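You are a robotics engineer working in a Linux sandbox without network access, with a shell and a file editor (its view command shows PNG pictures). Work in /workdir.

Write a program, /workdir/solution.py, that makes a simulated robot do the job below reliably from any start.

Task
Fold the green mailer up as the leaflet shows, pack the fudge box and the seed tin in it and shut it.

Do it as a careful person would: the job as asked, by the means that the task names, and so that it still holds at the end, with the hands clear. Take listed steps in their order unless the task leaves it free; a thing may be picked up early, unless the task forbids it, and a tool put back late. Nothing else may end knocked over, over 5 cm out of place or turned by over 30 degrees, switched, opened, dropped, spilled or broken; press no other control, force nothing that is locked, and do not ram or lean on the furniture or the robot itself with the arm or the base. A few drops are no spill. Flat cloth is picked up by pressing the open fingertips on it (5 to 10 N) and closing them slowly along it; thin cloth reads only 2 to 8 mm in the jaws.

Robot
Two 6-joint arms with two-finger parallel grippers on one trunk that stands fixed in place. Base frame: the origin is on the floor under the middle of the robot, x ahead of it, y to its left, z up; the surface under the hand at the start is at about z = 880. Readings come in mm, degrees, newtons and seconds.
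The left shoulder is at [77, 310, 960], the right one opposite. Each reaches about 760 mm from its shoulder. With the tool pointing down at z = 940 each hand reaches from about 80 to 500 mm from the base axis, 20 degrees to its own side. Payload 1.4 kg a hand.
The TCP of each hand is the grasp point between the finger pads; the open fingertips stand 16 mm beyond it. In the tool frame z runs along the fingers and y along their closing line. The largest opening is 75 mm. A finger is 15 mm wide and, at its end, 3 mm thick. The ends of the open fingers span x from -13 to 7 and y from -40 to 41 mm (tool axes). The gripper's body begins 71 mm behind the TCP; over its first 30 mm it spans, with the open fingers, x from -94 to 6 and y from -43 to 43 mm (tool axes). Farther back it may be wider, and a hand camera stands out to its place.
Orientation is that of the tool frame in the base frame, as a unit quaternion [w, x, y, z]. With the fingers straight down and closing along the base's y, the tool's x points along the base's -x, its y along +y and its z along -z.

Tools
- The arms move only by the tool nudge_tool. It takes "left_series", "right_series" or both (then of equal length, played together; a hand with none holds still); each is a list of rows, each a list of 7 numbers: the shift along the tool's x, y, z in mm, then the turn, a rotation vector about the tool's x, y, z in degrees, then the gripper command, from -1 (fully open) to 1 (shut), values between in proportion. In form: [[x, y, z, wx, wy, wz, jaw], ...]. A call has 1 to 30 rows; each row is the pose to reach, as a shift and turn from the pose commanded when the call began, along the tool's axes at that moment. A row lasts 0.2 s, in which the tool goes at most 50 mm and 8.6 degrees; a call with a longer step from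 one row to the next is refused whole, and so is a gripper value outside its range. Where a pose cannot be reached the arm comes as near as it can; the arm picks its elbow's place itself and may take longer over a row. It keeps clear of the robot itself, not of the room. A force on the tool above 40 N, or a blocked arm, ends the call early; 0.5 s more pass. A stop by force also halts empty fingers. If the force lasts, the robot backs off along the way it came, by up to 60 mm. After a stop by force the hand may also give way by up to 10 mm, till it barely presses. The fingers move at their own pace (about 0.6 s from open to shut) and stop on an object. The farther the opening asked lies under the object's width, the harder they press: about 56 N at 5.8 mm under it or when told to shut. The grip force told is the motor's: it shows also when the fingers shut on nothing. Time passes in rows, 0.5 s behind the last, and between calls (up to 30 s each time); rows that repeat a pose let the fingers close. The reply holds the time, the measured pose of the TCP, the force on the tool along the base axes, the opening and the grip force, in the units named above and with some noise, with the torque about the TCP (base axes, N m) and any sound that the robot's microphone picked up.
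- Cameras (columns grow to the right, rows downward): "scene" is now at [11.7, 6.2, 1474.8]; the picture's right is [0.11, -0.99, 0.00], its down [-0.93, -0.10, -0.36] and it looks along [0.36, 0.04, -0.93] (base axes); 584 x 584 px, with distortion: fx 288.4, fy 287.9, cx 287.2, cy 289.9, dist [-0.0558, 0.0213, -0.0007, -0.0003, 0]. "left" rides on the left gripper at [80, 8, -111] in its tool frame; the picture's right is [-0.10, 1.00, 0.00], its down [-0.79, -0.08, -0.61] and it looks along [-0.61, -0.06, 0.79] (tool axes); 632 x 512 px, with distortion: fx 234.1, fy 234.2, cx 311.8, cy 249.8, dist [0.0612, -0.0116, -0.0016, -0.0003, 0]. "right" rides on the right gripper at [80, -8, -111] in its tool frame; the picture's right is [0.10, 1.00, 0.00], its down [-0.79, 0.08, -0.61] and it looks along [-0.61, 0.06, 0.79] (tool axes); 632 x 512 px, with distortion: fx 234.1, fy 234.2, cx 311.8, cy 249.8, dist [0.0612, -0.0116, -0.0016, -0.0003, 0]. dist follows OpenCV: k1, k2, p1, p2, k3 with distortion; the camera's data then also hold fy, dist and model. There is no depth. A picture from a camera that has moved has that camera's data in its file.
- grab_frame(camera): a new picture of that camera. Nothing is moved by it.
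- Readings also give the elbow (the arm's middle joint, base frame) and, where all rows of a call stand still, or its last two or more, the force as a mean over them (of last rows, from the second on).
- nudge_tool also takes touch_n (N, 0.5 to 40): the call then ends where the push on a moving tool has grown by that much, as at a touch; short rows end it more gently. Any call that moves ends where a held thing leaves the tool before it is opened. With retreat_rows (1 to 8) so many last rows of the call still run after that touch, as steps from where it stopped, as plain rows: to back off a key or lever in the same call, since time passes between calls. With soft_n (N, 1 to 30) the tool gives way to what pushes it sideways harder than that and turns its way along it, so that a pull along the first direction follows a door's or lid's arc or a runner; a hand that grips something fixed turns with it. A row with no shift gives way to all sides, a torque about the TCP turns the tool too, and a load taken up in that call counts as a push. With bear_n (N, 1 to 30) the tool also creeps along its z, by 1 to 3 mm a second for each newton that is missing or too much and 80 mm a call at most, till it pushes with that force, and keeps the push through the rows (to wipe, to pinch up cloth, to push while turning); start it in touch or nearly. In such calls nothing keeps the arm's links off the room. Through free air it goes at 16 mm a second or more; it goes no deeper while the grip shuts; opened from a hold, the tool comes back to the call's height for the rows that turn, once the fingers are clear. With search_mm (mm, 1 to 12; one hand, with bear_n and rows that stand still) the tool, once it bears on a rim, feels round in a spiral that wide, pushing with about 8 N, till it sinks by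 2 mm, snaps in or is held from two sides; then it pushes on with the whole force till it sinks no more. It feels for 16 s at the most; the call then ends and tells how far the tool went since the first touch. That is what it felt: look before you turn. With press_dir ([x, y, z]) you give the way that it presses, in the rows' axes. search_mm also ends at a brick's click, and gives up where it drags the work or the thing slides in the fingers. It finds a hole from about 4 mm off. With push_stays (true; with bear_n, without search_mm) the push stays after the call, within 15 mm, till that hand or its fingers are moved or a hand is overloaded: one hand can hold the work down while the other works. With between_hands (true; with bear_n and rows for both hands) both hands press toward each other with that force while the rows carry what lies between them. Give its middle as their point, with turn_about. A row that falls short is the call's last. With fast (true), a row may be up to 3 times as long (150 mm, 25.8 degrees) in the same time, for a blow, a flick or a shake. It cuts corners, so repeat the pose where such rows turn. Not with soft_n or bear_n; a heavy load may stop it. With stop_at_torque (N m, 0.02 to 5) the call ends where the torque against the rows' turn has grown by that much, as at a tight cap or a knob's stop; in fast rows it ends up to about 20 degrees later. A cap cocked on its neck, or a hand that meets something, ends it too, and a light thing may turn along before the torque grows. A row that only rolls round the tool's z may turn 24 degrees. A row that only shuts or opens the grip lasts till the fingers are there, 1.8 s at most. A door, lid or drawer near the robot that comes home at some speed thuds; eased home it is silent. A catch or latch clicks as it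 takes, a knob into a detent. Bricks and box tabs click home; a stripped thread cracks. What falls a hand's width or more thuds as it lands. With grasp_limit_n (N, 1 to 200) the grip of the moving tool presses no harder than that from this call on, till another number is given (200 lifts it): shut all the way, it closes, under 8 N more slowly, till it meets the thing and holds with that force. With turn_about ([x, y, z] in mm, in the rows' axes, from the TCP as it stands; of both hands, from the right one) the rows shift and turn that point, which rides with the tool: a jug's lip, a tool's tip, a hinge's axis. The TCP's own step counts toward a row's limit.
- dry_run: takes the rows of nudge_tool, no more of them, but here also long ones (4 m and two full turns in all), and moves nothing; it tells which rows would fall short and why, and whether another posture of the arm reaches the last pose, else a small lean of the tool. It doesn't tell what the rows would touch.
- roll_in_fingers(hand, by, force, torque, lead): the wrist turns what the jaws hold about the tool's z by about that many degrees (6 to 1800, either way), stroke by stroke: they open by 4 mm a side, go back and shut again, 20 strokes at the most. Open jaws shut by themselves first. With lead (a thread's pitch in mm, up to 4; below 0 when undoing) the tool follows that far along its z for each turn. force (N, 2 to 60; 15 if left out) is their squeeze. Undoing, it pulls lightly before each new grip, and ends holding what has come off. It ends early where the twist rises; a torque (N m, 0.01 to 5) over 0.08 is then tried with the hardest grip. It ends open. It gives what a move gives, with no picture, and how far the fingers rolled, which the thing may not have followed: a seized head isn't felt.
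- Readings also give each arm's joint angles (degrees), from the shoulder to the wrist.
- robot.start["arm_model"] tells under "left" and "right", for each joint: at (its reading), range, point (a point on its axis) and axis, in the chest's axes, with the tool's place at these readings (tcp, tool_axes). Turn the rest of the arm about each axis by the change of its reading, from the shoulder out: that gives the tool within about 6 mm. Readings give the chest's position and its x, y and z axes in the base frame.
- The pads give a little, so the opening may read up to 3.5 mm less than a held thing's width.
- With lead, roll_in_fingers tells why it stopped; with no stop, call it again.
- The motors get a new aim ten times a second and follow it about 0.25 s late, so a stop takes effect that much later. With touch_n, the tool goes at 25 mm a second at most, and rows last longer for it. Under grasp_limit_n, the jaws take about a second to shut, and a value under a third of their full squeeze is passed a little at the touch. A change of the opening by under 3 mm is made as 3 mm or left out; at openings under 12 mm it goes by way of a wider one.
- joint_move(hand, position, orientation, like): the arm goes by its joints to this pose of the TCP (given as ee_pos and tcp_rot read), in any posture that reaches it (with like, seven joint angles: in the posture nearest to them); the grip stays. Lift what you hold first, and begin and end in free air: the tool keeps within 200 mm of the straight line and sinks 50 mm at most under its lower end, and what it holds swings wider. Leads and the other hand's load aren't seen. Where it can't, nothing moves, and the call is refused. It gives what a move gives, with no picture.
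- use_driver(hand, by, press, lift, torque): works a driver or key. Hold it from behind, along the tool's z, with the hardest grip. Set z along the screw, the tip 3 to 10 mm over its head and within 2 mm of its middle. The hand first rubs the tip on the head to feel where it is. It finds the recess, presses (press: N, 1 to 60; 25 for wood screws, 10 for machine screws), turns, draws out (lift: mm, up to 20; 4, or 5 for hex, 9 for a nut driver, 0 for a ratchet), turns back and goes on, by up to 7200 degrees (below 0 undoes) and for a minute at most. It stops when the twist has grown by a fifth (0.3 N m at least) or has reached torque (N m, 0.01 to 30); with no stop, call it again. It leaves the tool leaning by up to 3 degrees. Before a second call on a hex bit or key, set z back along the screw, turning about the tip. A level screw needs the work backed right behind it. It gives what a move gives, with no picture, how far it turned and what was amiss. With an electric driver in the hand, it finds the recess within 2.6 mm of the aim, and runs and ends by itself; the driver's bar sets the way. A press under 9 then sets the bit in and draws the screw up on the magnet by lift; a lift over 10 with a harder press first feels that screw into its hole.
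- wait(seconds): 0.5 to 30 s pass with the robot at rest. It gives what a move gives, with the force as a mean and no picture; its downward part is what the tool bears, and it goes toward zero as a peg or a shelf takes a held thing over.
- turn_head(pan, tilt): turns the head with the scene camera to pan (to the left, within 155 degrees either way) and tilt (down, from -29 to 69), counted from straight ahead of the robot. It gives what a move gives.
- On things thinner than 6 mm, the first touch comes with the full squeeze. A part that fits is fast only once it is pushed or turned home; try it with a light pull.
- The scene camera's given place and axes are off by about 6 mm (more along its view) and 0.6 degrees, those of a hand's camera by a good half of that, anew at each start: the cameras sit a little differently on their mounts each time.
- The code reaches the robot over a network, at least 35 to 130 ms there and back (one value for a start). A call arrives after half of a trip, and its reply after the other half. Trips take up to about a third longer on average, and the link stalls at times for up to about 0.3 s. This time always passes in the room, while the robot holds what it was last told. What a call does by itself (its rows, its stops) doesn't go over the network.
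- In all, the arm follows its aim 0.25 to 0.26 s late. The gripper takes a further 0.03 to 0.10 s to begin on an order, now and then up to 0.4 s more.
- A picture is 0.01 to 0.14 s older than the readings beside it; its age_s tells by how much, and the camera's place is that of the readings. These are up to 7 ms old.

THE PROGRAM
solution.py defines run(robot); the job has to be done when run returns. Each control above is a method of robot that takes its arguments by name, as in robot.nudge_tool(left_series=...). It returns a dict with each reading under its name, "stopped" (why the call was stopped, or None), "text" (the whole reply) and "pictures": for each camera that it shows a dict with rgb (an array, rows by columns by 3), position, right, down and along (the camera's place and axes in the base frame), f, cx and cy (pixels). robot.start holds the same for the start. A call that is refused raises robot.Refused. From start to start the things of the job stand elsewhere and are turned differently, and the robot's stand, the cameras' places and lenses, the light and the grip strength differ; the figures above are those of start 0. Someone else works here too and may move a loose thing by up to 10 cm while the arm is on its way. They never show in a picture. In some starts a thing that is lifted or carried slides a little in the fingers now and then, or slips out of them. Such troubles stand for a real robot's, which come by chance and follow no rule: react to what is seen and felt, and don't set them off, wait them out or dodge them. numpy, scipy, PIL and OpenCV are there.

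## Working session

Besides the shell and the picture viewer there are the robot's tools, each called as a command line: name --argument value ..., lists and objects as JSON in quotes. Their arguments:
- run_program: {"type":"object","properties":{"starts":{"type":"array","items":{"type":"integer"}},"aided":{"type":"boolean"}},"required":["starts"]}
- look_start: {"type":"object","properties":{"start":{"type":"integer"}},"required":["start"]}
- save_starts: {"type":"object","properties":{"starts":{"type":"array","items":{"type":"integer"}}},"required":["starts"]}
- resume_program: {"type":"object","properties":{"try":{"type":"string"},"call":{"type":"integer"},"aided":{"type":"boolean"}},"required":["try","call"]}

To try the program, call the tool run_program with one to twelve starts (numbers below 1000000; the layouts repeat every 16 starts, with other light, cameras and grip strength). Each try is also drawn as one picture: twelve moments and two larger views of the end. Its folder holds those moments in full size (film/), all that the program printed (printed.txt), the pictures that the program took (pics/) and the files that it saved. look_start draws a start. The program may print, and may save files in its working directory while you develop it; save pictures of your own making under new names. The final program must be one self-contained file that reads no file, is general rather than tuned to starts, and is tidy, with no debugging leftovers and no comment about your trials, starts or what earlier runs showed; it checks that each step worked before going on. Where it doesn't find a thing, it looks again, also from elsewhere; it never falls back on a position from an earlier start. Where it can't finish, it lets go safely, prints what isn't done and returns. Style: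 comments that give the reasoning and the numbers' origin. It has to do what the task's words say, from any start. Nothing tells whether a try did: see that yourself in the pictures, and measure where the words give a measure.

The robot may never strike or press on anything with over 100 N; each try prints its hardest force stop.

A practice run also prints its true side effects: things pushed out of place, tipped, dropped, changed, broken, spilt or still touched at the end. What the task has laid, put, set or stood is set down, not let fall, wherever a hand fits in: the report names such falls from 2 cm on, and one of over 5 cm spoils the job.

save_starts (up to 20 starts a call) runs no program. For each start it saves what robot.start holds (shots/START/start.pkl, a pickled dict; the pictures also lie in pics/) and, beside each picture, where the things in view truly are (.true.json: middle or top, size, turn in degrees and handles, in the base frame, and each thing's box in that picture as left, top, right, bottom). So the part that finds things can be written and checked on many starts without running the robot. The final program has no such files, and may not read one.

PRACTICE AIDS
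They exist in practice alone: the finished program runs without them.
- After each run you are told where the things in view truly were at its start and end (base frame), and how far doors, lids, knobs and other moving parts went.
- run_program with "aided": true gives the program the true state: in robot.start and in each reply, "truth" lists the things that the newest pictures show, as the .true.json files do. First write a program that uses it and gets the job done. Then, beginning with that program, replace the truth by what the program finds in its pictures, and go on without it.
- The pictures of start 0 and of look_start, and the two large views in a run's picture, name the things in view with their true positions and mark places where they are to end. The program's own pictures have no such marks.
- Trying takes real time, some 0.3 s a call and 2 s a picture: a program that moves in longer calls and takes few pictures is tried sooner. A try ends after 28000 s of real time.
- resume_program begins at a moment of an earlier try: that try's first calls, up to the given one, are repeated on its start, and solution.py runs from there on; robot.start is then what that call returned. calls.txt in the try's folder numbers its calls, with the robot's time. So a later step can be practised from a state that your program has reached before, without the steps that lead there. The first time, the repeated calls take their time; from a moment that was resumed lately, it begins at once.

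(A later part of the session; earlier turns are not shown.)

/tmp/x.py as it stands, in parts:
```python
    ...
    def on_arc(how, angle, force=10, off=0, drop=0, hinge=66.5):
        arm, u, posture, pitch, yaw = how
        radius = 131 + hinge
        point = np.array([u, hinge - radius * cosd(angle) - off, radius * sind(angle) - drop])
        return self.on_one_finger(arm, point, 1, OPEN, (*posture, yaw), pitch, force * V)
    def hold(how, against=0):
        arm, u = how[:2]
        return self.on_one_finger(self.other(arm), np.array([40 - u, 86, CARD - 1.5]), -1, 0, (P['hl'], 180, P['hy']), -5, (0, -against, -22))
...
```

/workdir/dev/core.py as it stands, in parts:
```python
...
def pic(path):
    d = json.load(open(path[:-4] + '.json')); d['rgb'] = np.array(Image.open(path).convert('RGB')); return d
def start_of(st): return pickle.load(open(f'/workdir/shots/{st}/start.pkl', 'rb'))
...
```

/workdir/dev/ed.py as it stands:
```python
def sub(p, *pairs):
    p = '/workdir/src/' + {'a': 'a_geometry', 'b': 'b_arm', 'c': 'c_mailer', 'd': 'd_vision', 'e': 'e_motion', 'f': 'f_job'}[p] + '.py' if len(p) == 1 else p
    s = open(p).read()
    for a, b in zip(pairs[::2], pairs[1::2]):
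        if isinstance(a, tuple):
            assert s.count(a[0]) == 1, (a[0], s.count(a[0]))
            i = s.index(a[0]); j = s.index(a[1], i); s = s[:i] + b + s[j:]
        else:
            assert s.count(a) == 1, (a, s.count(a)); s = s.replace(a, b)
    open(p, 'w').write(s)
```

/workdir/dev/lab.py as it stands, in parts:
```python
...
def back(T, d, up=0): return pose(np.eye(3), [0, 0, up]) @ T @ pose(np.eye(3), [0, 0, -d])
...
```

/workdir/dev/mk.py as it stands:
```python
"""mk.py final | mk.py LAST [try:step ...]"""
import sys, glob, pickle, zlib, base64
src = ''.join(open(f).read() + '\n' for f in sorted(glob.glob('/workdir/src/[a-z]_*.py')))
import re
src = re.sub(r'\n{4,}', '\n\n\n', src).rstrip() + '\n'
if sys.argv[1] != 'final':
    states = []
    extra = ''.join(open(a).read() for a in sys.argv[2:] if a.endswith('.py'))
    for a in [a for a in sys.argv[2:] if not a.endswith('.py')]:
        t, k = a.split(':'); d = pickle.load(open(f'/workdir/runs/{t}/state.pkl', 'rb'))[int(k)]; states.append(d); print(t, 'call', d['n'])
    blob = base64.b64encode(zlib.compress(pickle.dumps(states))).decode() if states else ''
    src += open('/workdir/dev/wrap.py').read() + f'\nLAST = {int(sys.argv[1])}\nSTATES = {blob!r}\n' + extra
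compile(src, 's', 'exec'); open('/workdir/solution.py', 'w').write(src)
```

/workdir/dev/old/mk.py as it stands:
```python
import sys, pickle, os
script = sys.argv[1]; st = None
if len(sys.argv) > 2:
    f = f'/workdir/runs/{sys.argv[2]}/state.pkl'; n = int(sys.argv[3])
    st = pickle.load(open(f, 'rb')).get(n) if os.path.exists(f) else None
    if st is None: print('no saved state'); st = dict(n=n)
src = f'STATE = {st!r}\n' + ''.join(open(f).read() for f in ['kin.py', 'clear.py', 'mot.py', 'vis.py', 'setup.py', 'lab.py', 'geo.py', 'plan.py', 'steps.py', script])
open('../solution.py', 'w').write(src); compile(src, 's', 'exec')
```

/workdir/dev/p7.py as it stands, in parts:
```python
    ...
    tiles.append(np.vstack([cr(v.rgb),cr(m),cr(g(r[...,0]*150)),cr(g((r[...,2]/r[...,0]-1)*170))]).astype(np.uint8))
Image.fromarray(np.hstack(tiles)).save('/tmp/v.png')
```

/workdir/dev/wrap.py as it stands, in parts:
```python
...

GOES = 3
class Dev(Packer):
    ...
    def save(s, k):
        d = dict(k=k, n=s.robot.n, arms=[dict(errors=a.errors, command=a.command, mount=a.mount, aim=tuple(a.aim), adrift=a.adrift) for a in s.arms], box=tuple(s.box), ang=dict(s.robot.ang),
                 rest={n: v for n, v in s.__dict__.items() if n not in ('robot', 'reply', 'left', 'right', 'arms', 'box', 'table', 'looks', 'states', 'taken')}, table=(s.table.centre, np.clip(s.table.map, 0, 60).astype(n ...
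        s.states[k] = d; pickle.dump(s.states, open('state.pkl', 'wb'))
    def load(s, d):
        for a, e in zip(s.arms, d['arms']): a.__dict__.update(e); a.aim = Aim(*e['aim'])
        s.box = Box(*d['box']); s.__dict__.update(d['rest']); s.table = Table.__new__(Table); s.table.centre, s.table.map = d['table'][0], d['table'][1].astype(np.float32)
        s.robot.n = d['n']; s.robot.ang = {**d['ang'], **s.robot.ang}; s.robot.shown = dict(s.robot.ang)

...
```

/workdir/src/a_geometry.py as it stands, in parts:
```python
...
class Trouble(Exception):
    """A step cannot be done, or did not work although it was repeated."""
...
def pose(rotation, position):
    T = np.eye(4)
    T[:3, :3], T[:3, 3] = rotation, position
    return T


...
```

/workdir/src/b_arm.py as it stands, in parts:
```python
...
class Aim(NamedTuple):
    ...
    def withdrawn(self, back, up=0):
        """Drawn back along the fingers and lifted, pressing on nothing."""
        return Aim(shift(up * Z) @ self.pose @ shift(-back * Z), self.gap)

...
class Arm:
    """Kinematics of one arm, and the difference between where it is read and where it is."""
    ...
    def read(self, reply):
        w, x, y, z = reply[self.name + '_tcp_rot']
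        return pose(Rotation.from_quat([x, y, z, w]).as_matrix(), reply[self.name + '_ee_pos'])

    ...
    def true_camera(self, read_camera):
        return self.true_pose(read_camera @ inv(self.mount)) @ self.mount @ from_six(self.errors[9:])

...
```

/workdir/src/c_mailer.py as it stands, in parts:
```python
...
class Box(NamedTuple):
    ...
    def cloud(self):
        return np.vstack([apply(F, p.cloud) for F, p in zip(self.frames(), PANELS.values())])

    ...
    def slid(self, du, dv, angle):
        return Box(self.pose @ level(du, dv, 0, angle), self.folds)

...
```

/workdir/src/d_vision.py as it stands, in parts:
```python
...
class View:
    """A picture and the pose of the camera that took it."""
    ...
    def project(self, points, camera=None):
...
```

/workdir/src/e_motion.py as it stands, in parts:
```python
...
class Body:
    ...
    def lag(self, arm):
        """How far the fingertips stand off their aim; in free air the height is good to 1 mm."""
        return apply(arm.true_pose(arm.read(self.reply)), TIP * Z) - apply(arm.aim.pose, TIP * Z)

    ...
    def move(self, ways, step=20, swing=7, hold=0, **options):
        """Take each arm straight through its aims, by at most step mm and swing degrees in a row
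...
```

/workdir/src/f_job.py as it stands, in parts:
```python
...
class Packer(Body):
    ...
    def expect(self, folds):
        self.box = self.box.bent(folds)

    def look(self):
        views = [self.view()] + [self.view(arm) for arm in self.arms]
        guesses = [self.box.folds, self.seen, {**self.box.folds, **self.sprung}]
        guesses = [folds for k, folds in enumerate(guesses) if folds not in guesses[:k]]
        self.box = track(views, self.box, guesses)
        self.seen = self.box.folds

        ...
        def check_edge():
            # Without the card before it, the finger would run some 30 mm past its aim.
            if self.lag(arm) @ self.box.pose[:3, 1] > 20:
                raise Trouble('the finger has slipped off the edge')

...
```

```bash
cd /workdir; ls runs/073_start19/pics | head -30; cat runs/073_start19/pics/$(ls runs/073_start19/pics | grep right.json | head -1); grep -v 'travel:\|feel_table' runs/073_start19/log.txt | cut -c1-190 | tail -30; cat dev/core.py; sed -n 1,110p src/d_vision.py
```

```text
035_scene.json
035_scene.png
039_scene.json
039_scene.png
040_left.json
040_left.png
041_right.json
041_right.png
060_scene.json
060_scene.png
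061_right.json
061_right.png
062_left.json
062_left.png
065_scene.json
065_scene.png
066_right.json
066_right.png
067_left.json
067_left.png
070_scene.json
070_scene.png
071_right.json
071_right.png
072_left.json
072_left.png
{"position": [344.1, -116.3, 866.3], "right": [-0.7656, -0.6357, -0.0992], "down": [-0.3423, 0.2719, 0.8994], "along": [-0.5448, 0.7225, -0.4257], "f": 234.1, "cx": 311.8, "cy": 249.8, "fy": 234.2, "dist": [0.0612, -0.0116, -0.0016, -0.0003, 0], "model": "radial", "age_s": 0.027}## variant {'lift': [(0.5, 1.5, 3, 6, 9, 12), (14,), (16,), (18,), (20,), (22,), (24,), (26,), (28,), (30,), (33,)], 'hl': 40, 'hy': 0} room 21
   look 33 approach moved[-0.4 -0.2 -0.2] err[2.5 0.9 0. ] 8s
[34 46] experiment:1800 l[-7.3 81.3 -0.0] d[7.3 4.7 5.9] F[-3.4 -1.1 26.7] w0.0 M[331 84 742]-59
[40 52] experiment:1804 r[38.9 -95.8 5.9] d[-0.8 6.0 0.2] F[-0.1 -3.7 1.5] w75.2
[41 54] experiment:1805 l[-7.0 78.0 1.0] d[7.0 8.0 4.9] F[-3.2 1.6 24.8] w0.0 r[38.2 -89.7 7.5] d[-0.2 -4.1 -1.9] F[-0.5 -5.5 -0.5] w75.2
[42 54] experiment:1808 r[38.4 -89.8 7.1] d[-0.3 -4.0 -3.0] F[-1.7 -6.2 2.3] w75.2
[43 55] experiment:1808 r[38.4 -90.2 7.0] d[-0.3 -3.6 -4.4] F[-1.4 -6.2 5.0] w75.2
[44 56] experiment:1808 r[38.3 -90.1 6.8] d[-0.3 -3.7 -5.6] F[0.9 -10.8 8.0] w75.2
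[45 58] experiment:1810 r[38.6 -85.9 48.3] d[-0.5 -3.6 -1.2] F[0.2 -8.6 -2.8] w75.2 M[333 84 754]-59/10 FR=4.0 LOW=1.9 BA=10.5 ROW=1.8
[46 58] experiment:1810 r[38.6 -84.3 55.1] d[-0.5 -3.6 -1.2] F[-2.2 -7.8 -2.7] w75.2 M[333 85 756]-59/12 FR=4.9 LOW=2.2 BA=12.2 ROW=2.1
[47 59] experiment:1810 r[38.8 -82.6 61.9] d[-0.7 -3.5 -1.3] F[-0.7 -7.3 -2.0] w75.2 M[333 85 758]-59/14 FR=5.6 LOW=2.4 BA=14.0 ROW=2.3
[48 60] experiment:1810 r[38.6 -80.8 68.0] d[-0.5 -3.3 -0.9] F[-0.4 -9.3 -2.8] w75.2 M[334 85 759]-59/16 FR=6.5 LOW=2.6 BA=15.5
[52 61] experiment:1810 r[36.1 -45.5 84.9] d[2.0 -36.3 -11.2] F[-0.7 0.9 -1.7] w75.2 M[331 84 742]-59/1 FR=-0.2 LFE=-10.2 LOW=0.2 BA=0.7 RFE=-0.3 ROW=0.1
[53 62] experiment:1810 r[35.1 -38.3 91.7] d[3.0 -41.1 -11.6] F[-0.9 -0.7 -2.2] w75.2
[57 63] experiment:1810 r[36.1 -36.1 98.2] d[1.9 -40.6 -11.8] F[-1.4 3.2 -1.8] w75.2
[58 64] experiment:1810 r[37.0 -33.3 104.0] d[1.0 -40.5 -11.3] F[-1.1 -0.6 -3.0] w75.2
[62 65] experiment:1810 r[36.5 -29.5 110.4] d[1.5 -41.1 -11.5] F[-0.8 -0.3 -1.2] w75.2
[63 66] experiment:1810 r[36.9 -27.4 116.7] d[1.1 -39.9 -11.9] F[-0.8 -0.2 -2.4] w75.2
[64 67] experiment:1810 r[37.5 -20.9 127.4] d[0.5 -41.0 -13.7] F[0.4 -5.3 -0.2] w75.2
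RESULT {'lift': [(0.5, 1.5, 3, 6, 9, 12), (14,), (16,), (18,), (20,), (22,), (24,), (26,), (28,), (30,), (33,)], 'hl': 40, 'hy': 0} drop 1.1 BA 0.7 lag [-0.5 41.  13.7]
[65 68] experiment:1813 r[39.4 -79.7 51.1] d[-1.4 -9.7 -3.9] F[0.6 0.4 2.0] w75.2
[66 69] experiment:1814 l[-6.0 80.9 1.6] d[6.0 5.1 4.3] F[-4.1 -0.4 26.8] w0.0 r[39.6 -102.3 37.3] d[-1.6 -1.1 -0.3] F[-1.0 4.0 -2.2] w75.2
import glob, json, pickle, time, os
from PIL import Image
for f in sorted(glob.glob('/workdir/src/[a-z]_*.py')): exec(compile(open(f).read(), f, 'exec'))
np.set_printoptions(precision=1, suppress=True, linewidth=220)
def pic(path):
    d = json.load(open(path[:-4] + '.json')); d['rgb'] = np.array(Image.open(path).convert('RGB')); return d
def start_of(st): return pickle.load(open(f'/workdir/shots/{st}/start.pkl', 'rb'))
NAMES = {'front wall': 'front', 'back wall': 'back', 'lid': 'lid', 'tuck flap': 'flap'}
for w in ('left', 'right'):
    NAMES.update({f'{w} {k}': f'{w} {k}' for k in ('front ear', 'back ear', 'outer wall', 'wall top', 'inner wall')}); NAMES[f'{w} lid wing'] = f'{w} wing'
def overlay(view, box, path=None):
    im = cv2.resize(view.rgb.astype(np.uint8), None, fx=2, fy=2, interpolation=cv2.INTER_CUBIC)
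    for F, p in zip(box.frames(), PANELS.values()):
        cv2.polylines(im, [np.round((view.project(apply(F, p.rim)) * 2 + .5) * 8).astype(np.int32)], True, (255, 255, 255), 1, cv2.LINE_AA, 3)
    for q in view.outline(box, 3)[2]: cv2.circle(im, tuple(np.round(q * 2 + .5).astype(int).tolist()), 2, (255, 0, 255), -1)
    if path: Image.fromarray(im).save(path)
    return im
# ------------------------------------------------------------------------------------ vision

# (G - R) / (G + R + 20) is about 0.2 on the card, -0.14 on the wood and 0 on the grey robot,
# in light and in shade. An edge between card and wood is therefore never the robot's.
GREEN, WOOD = 0.08, -0.045


def camera_pose(picture):
    axes = np.array([picture['right'], picture['down'], picture['along']], float).T
    return pose(Rotation.from_matrix(axes).as_matrix(), picture['position'])


class View:
    """A picture and the pose of the camera that took it."""

    def __init__(self, picture):
        self.rgb = picture['rgb'].astype(np.float32)
        self.pose = camera_pose(picture)
        self.focal = np.array([picture['f'], picture['fy']])
        self.centre = np.array([picture['cx'], picture['cy']])
        self.lens = picture['dist']
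        red, green, _ = np.moveaxis(self.rgb, 2, 0)
        self.green = gaussian_filter((green - red) / (green + red + 20), 0.6)
        self.votes = (self.green > GREEN).astype(np.float32) - (self.green < WOOD)
        # Without the pixels next to an edge, a fit that is a hair off costs nothing.
        self.sure = np.trunc(cv2.blur(self.votes, (3, 3)) * 1.01)

    def project(self, points, camera=None):
        c = apply(inv(self.pose if camera is None else camera), points)
        depth = np.maximum(c[..., 2], 20)
        x, y = c[..., 0] / depth, c[..., 1] / depth
        k1, k2, p1, p2, k3 = self.lens
        r2 = np.minimum(x * x + y * y, 4)  # the polynomial folds back outside the picture
        radial = 1 + r2 * (k1 + r2 * (k2 + r2 * k3))
        return self.centre + self.focal * np.stack(
            [x * radial + 2 * p1 * x * y + p2 * (r2 + 2 * x * x),
             y * radial + p1 * (r2 + 2 * y * y) + 2 * p2 * x * y], -1)

    def from_above(self, image, centre, cell, count):
        """An image of this view as it falls on the level plane through centre (rows along y)."""
        steps = np.arange(-count, count + 1) * cell
        x, y = np.meshgrid(steps, steps)
        pixels = self.project(centre + np.stack([x, y, 0 * x], -1)).astype(np.float32)
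        return cv2.remap(image, pixels[..., 0], pixels[..., 1], cv2.INTER_LINEAR)

    def goods(self, spot):
        """Masks of the goods. Comparing with the wood round a spot on the table takes out light
        and colour cast. The cream carton is 1.7 times as bluish as the wood and as bright; the
        grey board is bluer and darker. The tin is yellower and, but for glare, less bluish."""
        around = self.from_above(self.rgb, spot, 8, 30)
        wood = np.median(around[self.from_above(self.green, spot, 8, 30) < WOOD], axis=0)
        red, _, blue = np.moveaxis((self.rgb + 1) / wood, 2, 0)
        bluish, yellow = blue / red, (self.rgb[..., 1] - self.rgb[..., 2]) / (wood[1] - wood[2])
        # The blurred rim of the board has the carton's colour too, but it is thin.
        return {'fudge box': binary_opening((bluish > 1.4) & (red > 0.42 * bluish), np.ones((3, 3))),
                'seed tin': (yellow > 1.45 * bluish) & (self.green < 0.03)}

    def wood(self, spot):
        return (self.green < WOOD) & ~np.any(list(self.goods(spot).values()), axis=0)

    def mask(self, box):
        mask = np.zeros(self.green.shape, np.uint8)
        for frame, panel in zip(box.frames(), PANELS.values()):
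            rim = self.project(apply(frame, panel.rim))
            cv2.fillPoly(mask, [np.round(rim * 8).astype(np.int32)], 1, shift=3)
        return mask

    def agreement(self, box):
        """Green pixels less wood pixels inside the box's outline, as square mm at its distance."""
        scale = np.linalg.norm(box.pose[:3, 3] - self.pose[:3, 3]) / self.focal[0]
        return float(self.sure[self.mask(box) > 0].sum()) * scale**2

    def outline(self, box, reach):
        """Match the box's outline with steps from green to wood within reach pixels of it.
        Returns, for each match, its panel, its point on it, the pixel and the normal there."""
        rows = []
        for k, (frame, panel) in enumerate(zip(box.frames(), PANELS.values())):
            # Cut edges are brown, so the green ends at the rim of the face that the camera sees.
            facing = np.sign(apply(inv(frame), self.pose[:3, 3])[2] - CARD / 2)
            rim = panel.rim + facing * CARD / 2 * Z
            pixel = self.project(apply(frame, rim))
            along = self.project(apply(frame, rim + panel.along)) - pixel
            normal = facing * along[:, ::-1] * [-1, 1]
            normal /= np.linalg.norm(normal, axis=1, keepdims=True) + 1e-9
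            ahead = apply(inv(self.pose) @ frame, rim)[:, 2] > 40
            rows.append(np.column_stack([np.full(len(rim), k), rim, pixel, normal])[ahead])
        rows = np.vstack(rows)

        def scan(image, rows, steps, **options):
            at = rows[:, None, 4:6] + rows[:, None, 6:] * steps[:, None]
            return map_coordinates(image, [at[..., 1], at[..., 0]], **options)

        covered = scan(self.mask(box), rows, np.array([-3, 2.5, 4.5]), order=0, cval=2)
        rows = rows[(covered == [1, 0, 0]).all(1)]
        steps = np.arange(-reach - 3, reach + 3.1, 0.5)
        g = scan(self.green, rows, steps, order=1)
        is_edge = (g[:, :-12] > GREEN) & (np.minimum(g[:, 12:], g[:, 9:-3]) < WOOD)
        drop, steps = (g[:, 4:-8] - g[:, 8:-4]) * is_edge, steps[6:-6]
        best = (drop * (1 - 0.3 * np.abs(steps) / reach)).argmax(1)
        # The middle of the drop, to a fraction of a pixel.
        weight = np.maximum(drop - drop[np.arange(len(rows)), best, None] / 2, 0)
        weight *= np.abs(steps - steps[best, None]) < 2
        found = (drop.max(1) > 0.05) & (best > 0) & (best < len(steps) - 1)
        rows, weight = rows[found], weight[found]
        pixel = rows[:, 4:6] + rows[:, 6:] * (weight @ steps / weight.sum(1))[:, None]
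        return rows[:, 0].astype(int), rows[:, 1:4], pixel, rows[:, 6:]


def search(view, votes, start, faces, half, angles, cell, unsure=()):
    """Slide a thing from the pose start by up to half mm and turn it by each angle, for the best
```

```bash
cd /workdir/dev; export OMP_NUM_THREADS=1 OPENBLAS_NUM_THREADS=1; cat > beam.py <<'E'
exec(open('core.py').read())
d = pickle.load(open('../runs/066_start19/state.pkl','rb'))[0]
st = start_of(3) if os.path.exists('/workdir/shots/3') else None
arm = Arm('right', st); arm.errors, arm.mount = d['arms'][1]['errors'], d['arms'][1]['mount']
ims=[]
for n in ('041','071'):
    v = View(pic(f'../runs/073_start19/pics/{n}_right.png')); v.pose = arm.true_camera(v.pose)
    im = cv2.resize(np.clip(v.rgb*1.6,0,255).astype(np.uint8), None, fx=2, fy=2, interpolation=cv2.INTER_CUBIC)
    for z in (740, 780, 800, 820, 840, 860, 893):
        pts = np.array([[145, y, z] for y in range(-50, 421, 10)], float)
        q = v.project(pts)*2
        cv2.polylines(im, [np.round(q).astype(np.int32)], False, (255,0,0), 1)
        cv2.putText(im, str(z), tuple(np.round(q[8]).astype(int).tolist()), 0, 0.5, (255,255,0), 1)
    for y in (0, 100, 200, 300, 400):
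        q = v.project(np.array([[145, y, z] for z in range(740, 900, 10)], float))*2
        cv2.polylines(im, [np.round(q).astype(np.int32)], False, (0,255,255), 1)
    ims.append(im[150:750, 0:900])
Image.fromarray(np.vstack(ims)).save('/tmp/v.png')
E
python3 beam.py
```

```text
(no output)
```

View /tmp/v.png

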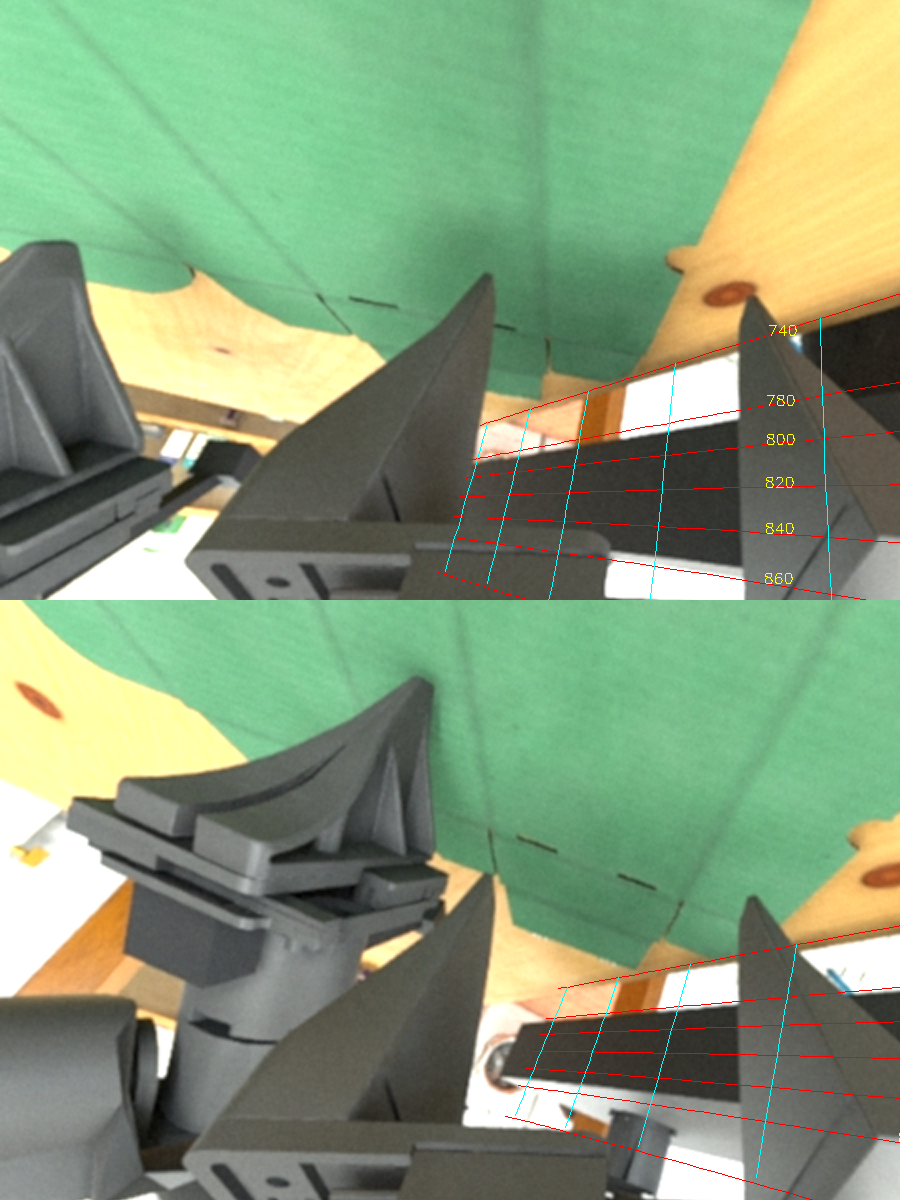

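```bash
cd /workdir; grep -v 'travel:\|feel_table' runs/066_start20/log.txt | cut -c1-200 | sed -n 1,75p
```

```text
CAL [-0.1, -0.0, -0.1, 6.4, -1.1, 1.2, -0.1, -2.0, 2.6, -0.0, -0.4, -9.4, 0.1, 0.1, 0.1] [-0.3, 0.6, -0.8, -1.7, 0.4, 3.1, 0.1, 1.9, -2.6, -1.8, -1.9, -6.0, -0.2, 0.2, -0.1] [ 2.7 -0.5  2.6  0.   0.  
== 0 raise the front wall from call 28 t=41
   look 33 approach moved[-0.7  2.2 -0.1] err[ 2.   1.7 -0.7] 8s
[34 59] raise_front:1166<counted l[-5 85 0] d[5 1 6] F[-1 -2 23] w0.0 M[484 166 742]-62
[44 68] raise_front:1169<counted r[40 -100 4] d[-2 10 1] F[1 -8 5] w75.0
[45 70] raise_front:1171<counted l[-5 80 -1] d[5 6 7] F[-1 4 21] w0.0 r[40 -90 8] d[-2 -5 -4] F[0 0 -2] w75.0
[46 71] raise_front:1177<counted r[40 -90 8] d[-2 -5 -5] F[0 -7 0] w75.0
[47 72] raise_front:1177<counted r[40 -90 7] d[-2 -5 -6] F[1 -8 1] w75.0
[48 72] raise_front:1177<counted r[40 -90 6] d[-2 -5 -7] F[1 -13 4] w75.0
[49 73] raise_front:1177<counted r[40 -90 6] d[-2 -5 -8] F[1 -13 7] w75.0
[50 74] raise_front:1177<counted r[40 -90 6] d[-2 -4 -9] F[2 -12 7] w75.0
[51 75] raise_front:1177<counted r[40 -90 6] d[-2 -4 -11] F[2 -12 10] w75.0
!! raise the front wall: the finger has slipped off the edge
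[52 79] raise_front:1178<counted r[40 -31 128] d[-2 -32 -16] F[1 -6 0] w75.0 M[484 165 745]-62/3 BA=3
[53 81]  l[0 86 8] d[0 0 -2] F[-3 -5 2] w0.0 r[39 -61 114] d[-1 -2 -2] F[3 -8 0] w75.0 M[484 165 744]-62/2
[54 83] release:858 l[-34 101 55] d[-1 1 2] F[-1 -3 -1] w38.1 M[493 163 744]-61/2
[55 84] release:858 r[39 -62 118] d[-1 -1 -1] F[1 -9 -1] w75.0
   look 60 step moved[7.4 4.9 1.5] err[ 2.6 -0.1 -0.3] TILT=0/0 FR=7/0 BA=3/4 LFE=2/-0 RFE=3/-0 8s
   look 65 approach moved[-1.3  1.7 -0.2] err[ 1.3  1.6 -0.5] FR=7/0 9s
[66 97] raise_front:1166<counted l[-4 84 0] d[4 2 6] F[0 -1 23] w0.0 M[493 163 747]-61/4
[76 106] raise_front:1169<counted r[36 -91 8] d[2 1 -2] F[0 3 0] w75.0
[77 108] raise_front:1171<counted l[-4 80 -1] d[4 6 7] F[-2 1 22] w0.0 r[40 -86 11] d[-2 -8 -5] F[0 -10 -1] w75.0 M[493 163 747]-61/5 BA=5
[78 109] raise_front:1177<counted r[40 -87 11] d[-2 -8 -7] F[1 -12 2] w75.0
[79 110] raise_front:1177<counted r[40 -87 10] d[-2 -8 -8] F[1 -4 2] w75.0
[80 111] raise_front:1177<counted r[40 -87 9] d[-2 -8 -8] F[0 -8 2] w75.0
[81 112] raise_front:1177<counted r[40 -87 8] d[-2 -8 -9] F[1 -9 4] w75.0 M[493 163 747]-61/4
[82 112] raise_front:1177<counted r[40 -87 8] d[-2 -8 -10] F[1 -9 5] w75.0
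[83 113] raise_front:1177<counted r[40 -87 8] d[-2 -7 -11] F[2 -7 8] w75.0
!! raise the front wall: the finger has slipped off the edge
[84 118] raise_front:1178<counted r[40 -43 123] d[-2 -21 -11] F[0 -9 0] w75.0 M[506 170 783]-61/39 LOW=3 BA=38 FR=5 ROW=2
[85 119]  l[2 86 10] d[-2 0 -4] F[-1 -1 1] w0.0 r[39 -66 110] d[-1 2 2] F[1 -1 -2] w75.0 M[494 162 744]-60/2 LOW=1 BA=10 FR=1 ROW=1
[86 121] release:858 l[-36 101 54] d[1 2 3] F[1 2 -2] w38.1 M[503 164 754]-60/11
[87 123] release:858 r[38 -64 115] d[0 0 2] F[0 -2 -2] w75.0
   look 92 step moved[5.2 6.6 0.7] err[ 2.6 -1.1 -0.8] TILT=11/0 FR=3/1 BA=12/11 LFE=0/0 RFE=1/-0 12s
   look 97 approach moved[-0.4  1.2 -0.1] err[ 2.3  0.1 -0.9] TILT=11/0 10s
[98 137] raise_front:1166<counted l[-6 82 -1] d[6 4 7] F[-3 -2 24] w0.0
[107 145] raise_front:1169<counted r[37 -91 9] d[1 0 -2] F[1 -7 2] w75.0 M[503 164 751]-60/8
[108 147] raise_front:1171<counted l[-5 78 -3] d[5 8 9] F[-1 2 23] w0.0 r[39 -81 14] d[-1 -13 -7] F[0 -5 -1] w75.0 M[503 164 752]-60/9
[109 148] raise_front:1177<counted r[39 -81 14] d[-1 -13 -9] F[0 -9 0] w75.0
[110 148] raise_front:1177<counted r[39 -81 13] d[-1 -13 -10] F[-1 -2 1] w75.0
[111 149] raise_front:1177<counted r[39 -81 13] d[-1 -14 -11] F[0 -8 2] w75.0
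[112 150] raise_front:1177<counted r[39 -81 11] d[-1 -14 -11] F[1 -7 3] w75.0
[113 151] raise_front:1177<counted r[39 -81 11] d[-1 -14 -12] F[1 -4 2] w75.0
[114 152] raise_front:1177<counted r[39 -80 9] d[-1 -14 -12] F[0 -9 4] w75.0
!! raise the front wall: the finger has slipped off the edge
[115 156] raise_front:1178<counted r[40 -50 97] d[-2 -28 -12] F[1 -3 -2] w75.0 M[512 169 778]-60/33 LOW=4 BA=33 FR=3 ROW=3
[116 158]  l[0 85 7] d[0 1 -2] F[-1 -1 2] w0.0 r[39 -79 86] d[-1 0 -2] F[0 -6 0] w75.0 M[503 164 754]-60/11 LOW=1 BA=11 FR=1 ROW=1
[117 160] release:858 l[-39 90 55] d[1 0 2] F[2 5 -1] w38.1 M[507 170 755]-63/11
[118 162] release:858 r[78 -88 131] d[-1 1 3] F[-1 -4 -2] w75.0
   look 123 step moved[-2.6  4.7 -2.1] err[ 3.  -1.5 -0. ] TILT=11/0 FR=2/1 BA=12/11 LFE=0/-0 RFE=1/-0 10s
FAILED RuntimeError: no more goes ['step:1716', 'step:923', 'counted:1714']
```

```bash
cd /workdir/dev; export OMP_NUM_THREADS=1 OPENBLAS_NUM_THREADS=1; cat > e_.py <<'E'
from ed import sub
sub('f',
"""            if self.lag(arm) @ self.box.pose[:3, 1] > 20:
""", """            if self.lag(arm) @ self.box.pose[:3, 1] > 23:
""",
"""        # Folded far over, the wall presses its ears on the side panels, which bends them back.
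        self.expect({'base': 8, 'back': 8, 'front': 85, 'left front ear': -16, 'right front ear': -16})
        self.move({holder: [hold(how, *stand).withdrawn(0, 3), hold(how, *stand)]})
""", """        self.move({holder: [hold(how, *stand).withdrawn(0, 3), hold(how, *stand)]})
""",
"""            check_edge()
            # Friction holds the pad""", """            check_edge()
            # A corner under the shoulder beam (x < 160) cannot rise: both hands slide it out.
            out = (170 - self.box.cloud()[:, 0].min()) / self.box.pose[0, 1]
            if out > 4:
                self.box = self.box.slid(0, out, 0)
                self.move({arm: [on_arc(how, 0, drop=drop)], holder: [hold(how, *stand)]}, step=5)
                self.look()
                self.move({arm: [on_arc(how, 0, drop=drop)], holder: [hold(how, *stand, 4)]})
            # Friction holds the pad""",
"""            self.move({arm: [on_arc(how, angle, drop=drop, hinge=66.5)
                             for angle in (0.5, 1.5, *np.linspace(3, top, 11))]}, hold=6)
            check_edge()
""", """            self.expect({'base': 8, 'back': 8})
            self.move({arm: [on_arc(how, angle, drop=drop, hinge=66.5)
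                             for angle in (0.5, 1.5, *np.linspace(3, top, 11))]}, hold=6)
""",
"""            self.move({arm: [on_arc(how, 3, drop=drop)]}, step=12)
""", """            self.move({arm: [on_arc(how, 3, drop=drop)]}, step=12)
            check_edge()
""",
"""        if start < 38:
""", """        # Folded far over, the wall presses its ears on the side panels, which bends them back.
        self.expect({'front': 85, 'left front ear': -16, 'right front ear': -16})
        if start < 38:
""")
E
python3 e_.py; cat g1x.py; python3 mk.py 0 066_start19:0 066_start20:0
```

```text
GOES = 1
066_start19 call 28
066_start20 call 28
```

resume_program --try "066_start19" --call 28 --aided true

```text
start 19: the program ran to its end; ended at 92 s after 39 calls; force stops 0; side effects: none; picture: runs/074_start19/film.png
truly, at the start (base frame, mm): green mailer middle [331.0, 84.0, 741.0], turned -59.0 degrees; fudge box middle [416.0, -285.0, 759.0], turned 120.0 degrees; green mailer inside top [335.0, 86.0, 743.0], turned -59.0 degrees; seed tin middle [505.0, -240.0, 758.0], turned 113.0 degrees; coffee bean beaker middle [340.0, -650.0, 920.0], turned 90.0 degrees; sponge middle [485.0, -555.0, 896.0]; green mailer front wall middle [247.0, 33.0, 741.0], turned to 0.0 degrees (shut 90.0, open 0.0); green mailer left front ear middle [178.0, 149.0, 741.0], turned to -0.0 degrees (shut 90.0, open 0.0); green mailer left outer wall middle [258.0, 204.0, 741.0], turned to 0.0 degrees (shut 90.0, open 0.0); green mailer left wall top middle [240.0, 235.0, 741.0], turned to 0.0 degrees (shut 90.0, open 0.0); green mailer back wall middle [416.0, 135.0, 741.0], turned to -0.0 degrees (shut 90.0, open 0.0); green mailer left inner wall middle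 [221.0, 265.0, 741.0], turned to 0.0 degrees (shut 90.0, open 0.0); green mailer left back ear middle [345.0, 250.0, 741.0], turned to 0.0 degrees (shut 90.0, open 0.0); green mailer right front ear middle [318.0, -82.0, 741.0], turned to -0.0 degrees (shut 90.0, open 0.0); green mailer right outer wall middle [404.0, -37.0, 741.0], turned to 0.0 degrees (shut 90.0, open 0.0); green mailer right wall top middle [423.0, -67.0, 741.0], turned to 0.0 degrees (shut 90.0, open 0.0)
truly, at the end (base frame, mm): green mailer middle [341.0, 98.0, 750.0], turned -53.0 degrees; fudge box middle [416.0, -285.0, 759.0], turned 120.0 degrees; green mailer inside top [345.0, 100.0, 751.0], turned -53.0 degrees; seed tin middle [505.0, -240.0, 758.0], turned 113.0 degrees; green mailer right front ear middle [361.0, -54.0, 789.0], turned to -22.1 degrees (shut 90.0, open 0.0); green mailer left back ear middle [337.0, 264.0, 742.0], turned to 0.2 degrees (shut 90.0, open 0.0); green mailer left wall top middle [234.0, 239.0, 750.0], turned to -0.0 degrees (shut 90.0, open 0.0); green mailer left inner wall middle [213.0, 267.0, 750.0], turned to -0.0 degrees (shut 90.0, open 0.0); green mailer left outer wall middle [256.0, 210.0, 750.0], turned to 0.0 degrees (shut 90.0, open 0.0); green mailer right inner wall middle [470.0, -71.0, 750.0], turned to -0.0 degrees (shut 90.0, open 0.0); green mailer right wall top middle [448.0, -43.0, 750.0], turned to -0.0 degrees (shut 90.0, open 0.0); green mailer right outer wall middle [427.0, -14.0, 750.0], turned to 0.0 degrees (shut 90.0, open 0.0); green mailer left front ear middle [200.0, 157.0, 789.0], turned to -22.1 degrees (shut 90.0, open 0.0); green mailer left lid wing middle [425.0, 314.0, 742.0], turned to 0.1 degrees (shut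 90.0, open 0.0); green mailer front wall middle [289.0, 58.0, 790.0], turned to 84.0 degrees (shut 90.0, open 0.0); gift board middle [460.0, -263.0, 744.0], turned 117.0 degrees
truly, parts that move: green mailer front wall turns from 90 (shut) to 0 (open) degrees: 0 at the start, 0 to 151.9 on the way, 84 at the end; green mailer left front ear turns from 90 (shut) to 0 (open) degrees: -0 at the start, -47.5 to -0 on the way, -22.1 at the end; green mailer left outer wall turns from 90 (shut) to 0 (open) degrees: 0 at the start, 0 to 2.8 on the way, 0 at the end; green mailer left wall top turns from 90 (shut) to 0 (open) degrees: 0 at the start, 0 to 0 on the way, -0 at the end; green mailer back wall turns from 90 (shut) to 0 (open) degrees: -0 at the start, -0 to 31.8 on the way, 7 at the end; green mailer left inner wall turns from 90 (shut) to 0 (open) degrees: 0 at the start, 0 to 0 on the way, -0 at the end; green mailer left back ear turns from 90 (shut) to 0 (open) degrees: 0 at the start, 0 to 0.2 on the way, 0.2 at the end; green mailer right front ear turns from 90 (shut) to 0 (open) degrees: -0 at the start, -47.5 to -0 on the way, -22.1 at the end
```

```bash
cd /workdir; grep -v 'travel:\|feel_table' runs/074_start19/log.txt | cut -c1-200
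```

```text
== 0 raise the front wall from call 28 t=38
   look 33 approach moved[-0.4  0.1 -0.2] err[2.4 1.1 0. ] 8s
[34 46] raise_front:1181<counted l[-6 83 2] d[6 3 4] F[-2 -1 27] w0.0 M[331 84 742]-59
[39 51] raise_front:1184<counted r[38 -93 6] d[0 4 0] F[0 -5 2] w75.2
[40 52] raise_front:1186<counted l[-7 56 1] d[7 7 5] F[-6 4 27] w0.0 r[38 -112 9] d[0 -4 -3] F[0 -7 -3] w75.2
[41 55] raise_front:1193<counted l[-1 85 3] d[1 1 4] F[0 -1 21] w0.0 r[44 -96 9] d[-6 3 -2] F[2 -12 0] w75.2 M[344 90 742]-56/1
   look 44 raise_front moved[ 0.1 -7.1  2.3] err[ 1.   2.3 -0.6] 8s
[45 56] raise_front:1195<counted l[-7 67 2] d[7 19 4] F[0 1 21] w0.0 r[40 -90 9] d[-2 -3 -3] F[0 -3 -2] w75.2 M[345 90 742]-56/1
[46 57] raise_front:1199<counted r[40 -91 9] d[-2 -3 -4] F[0 -5 1] w75.2 M[345 90 742]-56
[47 58] raise_front:1199<counted r[41 -91 8] d[-2 -3 -5] F[0 -7 3] w75.2
[48 59] raise_front:1199<counted r[41 -90 7] d[-3 -3 -6] F[0 -6 4] w75.2
[49 60] raise_front:1199<counted r[41 -91 7] d[-2 -3 -6] F[2 -10 9] w75.2
[50 64] raise_front:1201<counted r[40 -57 119] d[-2 -5 -4] F[1 -10 1] w75.2 M[354 96 777]-56/32 FR=6 LOW=3 BA=32 ROW=3
[51 67] raise_front:1203<counted r[39 -91 10] d[-1 2 -1] F[1 -4 1] w75.2 M[346 90 746]-56/4 FR=1 LOW=1 BA=4 ROW=1
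[52 68] raise_front:1205<counted r[39 -88 13] d[-1 -6 -3] F[1 -8 -2] w75.2
[53 70] raise_front:1207<counted l[-5 70 6] d[-2 -5 5] F[2 2 17] w45.6 M[346 91 746]-56/4
[54 71] raise_front:1208<counted l[-14 60 5] d[6 4 4] F[-2 3 21] w45.2 M[347 90 743]-55/2 FR=9 BA=7
[55 74] raise_front:1212<counted r[42 -82 47] d[-4 -2 -1] F[1 -5 -4] w67.6 M[350 91 753]-54/10 FR=14 BA=10
[56 77] raise_front:1214<counted l[-13 65 3] d[5 -1 5] F[-3 1 24] w45.6 r[43 -9 45] d[-4 -7 -4] F[0 -2 8] w22.4 M[354 91 741]-53 FR=137 LFE=-4 BA=6 RFE=-4
[57 78] raise_front:1220<counted r[44 -7 42] d[-4 -6 -4] F[1 -3 10] w22.4 FR=141 LFE=-12 RFE=-12
[58 79] raise_front:1220<counted r[44 -5 39] d[-4 -6 -5] F[1 -6 14] w22.4 FR=145 LFE=-21 RFE=-21
[59 79] raise_front:1220<counted r[43 -3 35] d[-3 -6 -5] F[3 -9 17] w22.0 FR=149 LFE=-33 RFE=-33
[60 83] raise_front:1221<counted r[43 -2 34] d[-3 -7 -3] F[1 -4 10] w22.0 FR=152 LFE=-48 RFE=-48
[61 85] raise_front:1222<counted r[41 -75 96] d[-1 0 1] F[1 -1 -2] w22.4 FR=84 LFE=-22 RFE=-22
[62 86] raise_front:1224<counted l[-9 64 55] d[1 1 3] F[0 -1 -2] w45.6 M[341 98 750]-53/7
   look 67 step moved[-8.3 -1.   3.9] err[ 1.  -0.6  0.2] TILT=7/0 FR=84/84 BA=7/7 LFE=-23/-22 RFE=-21/-22 8s
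== 1 end from call 67 t=92
```

resume_program --try "066_start20" --call 28 --aided true

```text
start 20: the program ran to its end; ended at 99 s after 40 calls; force stops 0; side effects: none; picture: runs/075_start20/film.png
truly, at the start (base frame, mm): green mailer middle [484.0, 166.0, 741.0], turned -62.0 degrees; fudge box middle [507.0, -293.0, 759.0], turned 24.0 degrees; green mailer inside top [487.0, 168.0, 743.0], turned -62.0 degrees; seed tin middle [543.0, -386.0, 758.0], turned 17.0 degrees; coffee bean beaker middle [440.0, -700.0, 920.0], turned 90.0 degrees; green mailer left inner wall middle [385.0, 353.0, 741.0], turned to 0.0 degrees (shut 90.0, open 0.0); green mailer left wall top middle [401.0, 322.0, 741.0], turned to 0.0 degrees (shut 90.0, open 0.0); sponge middle [585.0, -605.0, 896.0]; green mailer left outer wall middle [418.0, 290.0, 741.0], turned to 0.0 degrees (shut 90.0, open 0.0); green mailer left back ear middle [507.0, 331.0, 741.0], turned to 0.0 degrees (shut 90.0, open 0.0); green mailer left front ear middle [335.0, 239.0, 741.0], turned to -0.0 degrees (shut 90.0, open 0.0); green mailer left lid wing middle [602.0, 365.0, 741.0], turned to 0.0 degrees (shut 90.0, open 0.0); gift board middle [525.0, -340.0, 744.0], turned 21.0 degrees; green mailer back wall middle [572.0, 212.0, 741.0], turned to -0.0 degrees (shut 90.0, open 0.0); green mailer front wall middle [397.0, 120.0, 741.0], turned to 0.0 degrees (shut 90.0, open 0.0); green mailer lid middle [658.0, 257.0, 741.0], turned to 0.0 degrees (shut 90.0, open 0.0)
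truly, at the end (base frame, mm): green mailer middle [489.0, 167.0, 748.0], turned -59.0 degrees; fudge box middle [507.0, -293.0, 759.0], turned 24.0 degrees; green mailer inside top [493.0, 169.0, 749.0], turned -59.0 degrees; seed tin middle [543.0, -386.0, 758.0], turned 17.0 degrees; green mailer right front ear middle [498.0, 15.0, 785.0], turned to -8.5 degrees (shut 90.0, open 0.0); green mailer left front ear middle [358.0, 245.0, 785.0], turned to -8.5 degrees (shut 90.0, open 0.0); green mailer right inner wall middle [599.0, -14.0, 748.0], turned to -0.0 degrees (shut 90.0, open 0.0); green mailer right wall top middle [581.0, 16.0, 748.0], turned to -0.0 degrees (shut 90.0, open 0.0); green mailer left wall top middle [398.0, 318.0, 748.0], turned to -0.0 degrees (shut 90.0, open 0.0); green mailer right outer wall middle [563.0, 47.0, 748.0], turned to 0.0 degrees (shut 90.0, open 0.0); green mailer left outer wall middle [416.0, 288.0, 748.0], turned to 0.0 degrees (shut 90.0, open 0.0); green mailer left inner wall middle [379.0, 349.0, 748.0], turned to -0.0 degrees (shut 90.0, open 0.0); green mailer left back ear middle [503.0, 333.0, 742.0], turned to 0.1 degrees (shut 90.0, open 0.0); green mailer front wall middle [432.0, 132.0, 787.0], turned to 83.1 degrees (shut 90.0, open 0.0); green mailer right back ear middle [643.0, 102.0, 742.0], turned to 0.0 degrees (shut 90.0, open 0.0); green mailer left lid wing middle [595.0, 373.0, 742.0], turned to 0.0 degrees (shut 90.0, open 0.0)
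truly, parts that move: green mailer left inner wall turns from 90 (shut) to 0 (open) degrees: 0 at the start, 0 to 0 on the way, -0 at the end; green mailer left wall top turns from 90 (shut) to 0 (open) degrees: 0 at the start, 0 to 0 on the way, -0 at the end; green mailer left outer wall turns from 90 (shut) to 0 (open) degrees: 0 at the start, 0 to 1.5 on the way, 0 at the end; green mailer left back ear turns from 90 (shut) to 0 (open) degrees: 0 at the start, 0 to 0.1 on the way, 0.1 at the end; green mailer left front ear turns from 90 (shut) to 0 (open) degrees: -0 at the start, -22.9 to -0 on the way, -8.5 at the end; green mailer left lid wing turns from 90 (shut) to 0 (open) degrees: 0 at the start, 0 to 0 on the way, 0 at the end; green mailer back wall turns from 90 (shut) to 0 (open) degrees: -0 at the start, -0 to 7.2 on the way, 5.6 at the end; green mailer front wall turns from 90 (shut) to 0 (open) degrees: 0 at the start, 0 to 144.8 on the way, 83.1 at the end
```

```bash
cd /workdir/dev; export OMP_NUM_THREADS=1 OPENBLAS_NUM_THREADS=1; grep -v 'travel:\|feel_table' ../runs/075_start20/log.txt | cut -c1-170 | sed -n 4,18p; cat > e_.py <<'E'
from ed import sub
sub('f',
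("            # A corner under the shoulder beam", "            # Friction holds the pad"),
"""            # A corner under the shoulder beam (x < 160) cannot rise: both hands slide it out.
            nearest = self.box.cloud()[:, 0].min()
            if nearest < 162:
                self.box = self.box.slid(0, (175 - nearest) / self.box.pose[0, 1], 0)
                self.move({arm: [on_arc(how, 0, drop=drop)], holder: [hold(how, *stand)]}, step=5)
                raise Trouble('the blank lay too near and had to be slid out first')
""")
E
python3 e_.py; sed -i 's/^GOES = 3/GOES = 4/' wrap.py; python3 mk.py 10
```

```text
[43 60] raise_front:1184<counted r[38 -93 6] d[0 2 -1] F[0 -7 2] w75.0
[44 62] raise_front:1186<counted l[-5 80 -2] d[5 6 7] F[0 5 22] w0.0 r[39 -90 8] d[-1 -5 -3] F[-1 -8 -2] w75.0
[45 62] raise_front:1199<counted r[40 -90 8] d[-1 -5 -5] F[1 -12 -1] w75.0
[46 63] raise_front:1199<counted r[40 -90 8] d[-2 -5 -6] F[0 -10 0] w75.0
[47 64] raise_front:1199<counted r[40 -90 7] d[-2 -5 -7] F[0 -8 1] w75.0
[48 65] raise_front:1199<counted r[40 -90 7] d[-2 -5 -8] F[0 -8 5] w75.0
[49 66] raise_front:1199<counted r[40 -90 6] d[-2 -5 -9] F[2 -13 5] w75.0
[50 67] raise_front:1199<counted r[40 -90 6] d[-2 -4 -10] F[1 -15 8] w75.0
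[51 71] raise_front:1201<counted r[40 -28 131] d[-2 -34 -18] F[1 -6 -1] w75.0 M[484 165 745]-62/3 BA=3
[52 74] raise_front:1203<counted r[40 -92 10] d[-2 2 -1] F[1 -6 2] w75.0
[53 76] raise_front:1205<counted r[41 -89 12] d[-3 -6 -4] F[0 -9 -1] w75.0
[54 77] raise_front:1207<counted l[-11 63 5] d[3 2 6] F[-1 2 23] w45.3
[55 78] raise_front:1208<counted l[-15 56 1] d[7 8 8] F[-2 3 21] w45.3 M[485 165 742]-62 FR=10
[56 81] raise_front:1212<counted r[45 -82 42] d[-6 -3 2] F[1 -5 -5] w67.5 M[489 166 750]-60/7 BA=7 FR=15
[57 84] raise_front:1214<counted l[-14 63 0] d[6 1 7] F[-1 1 22] w45.5 r[45 -11 42] d[-6 -5 0] F[0 -6 5] w22.2 M[492 166 741]-59 FR=132
```

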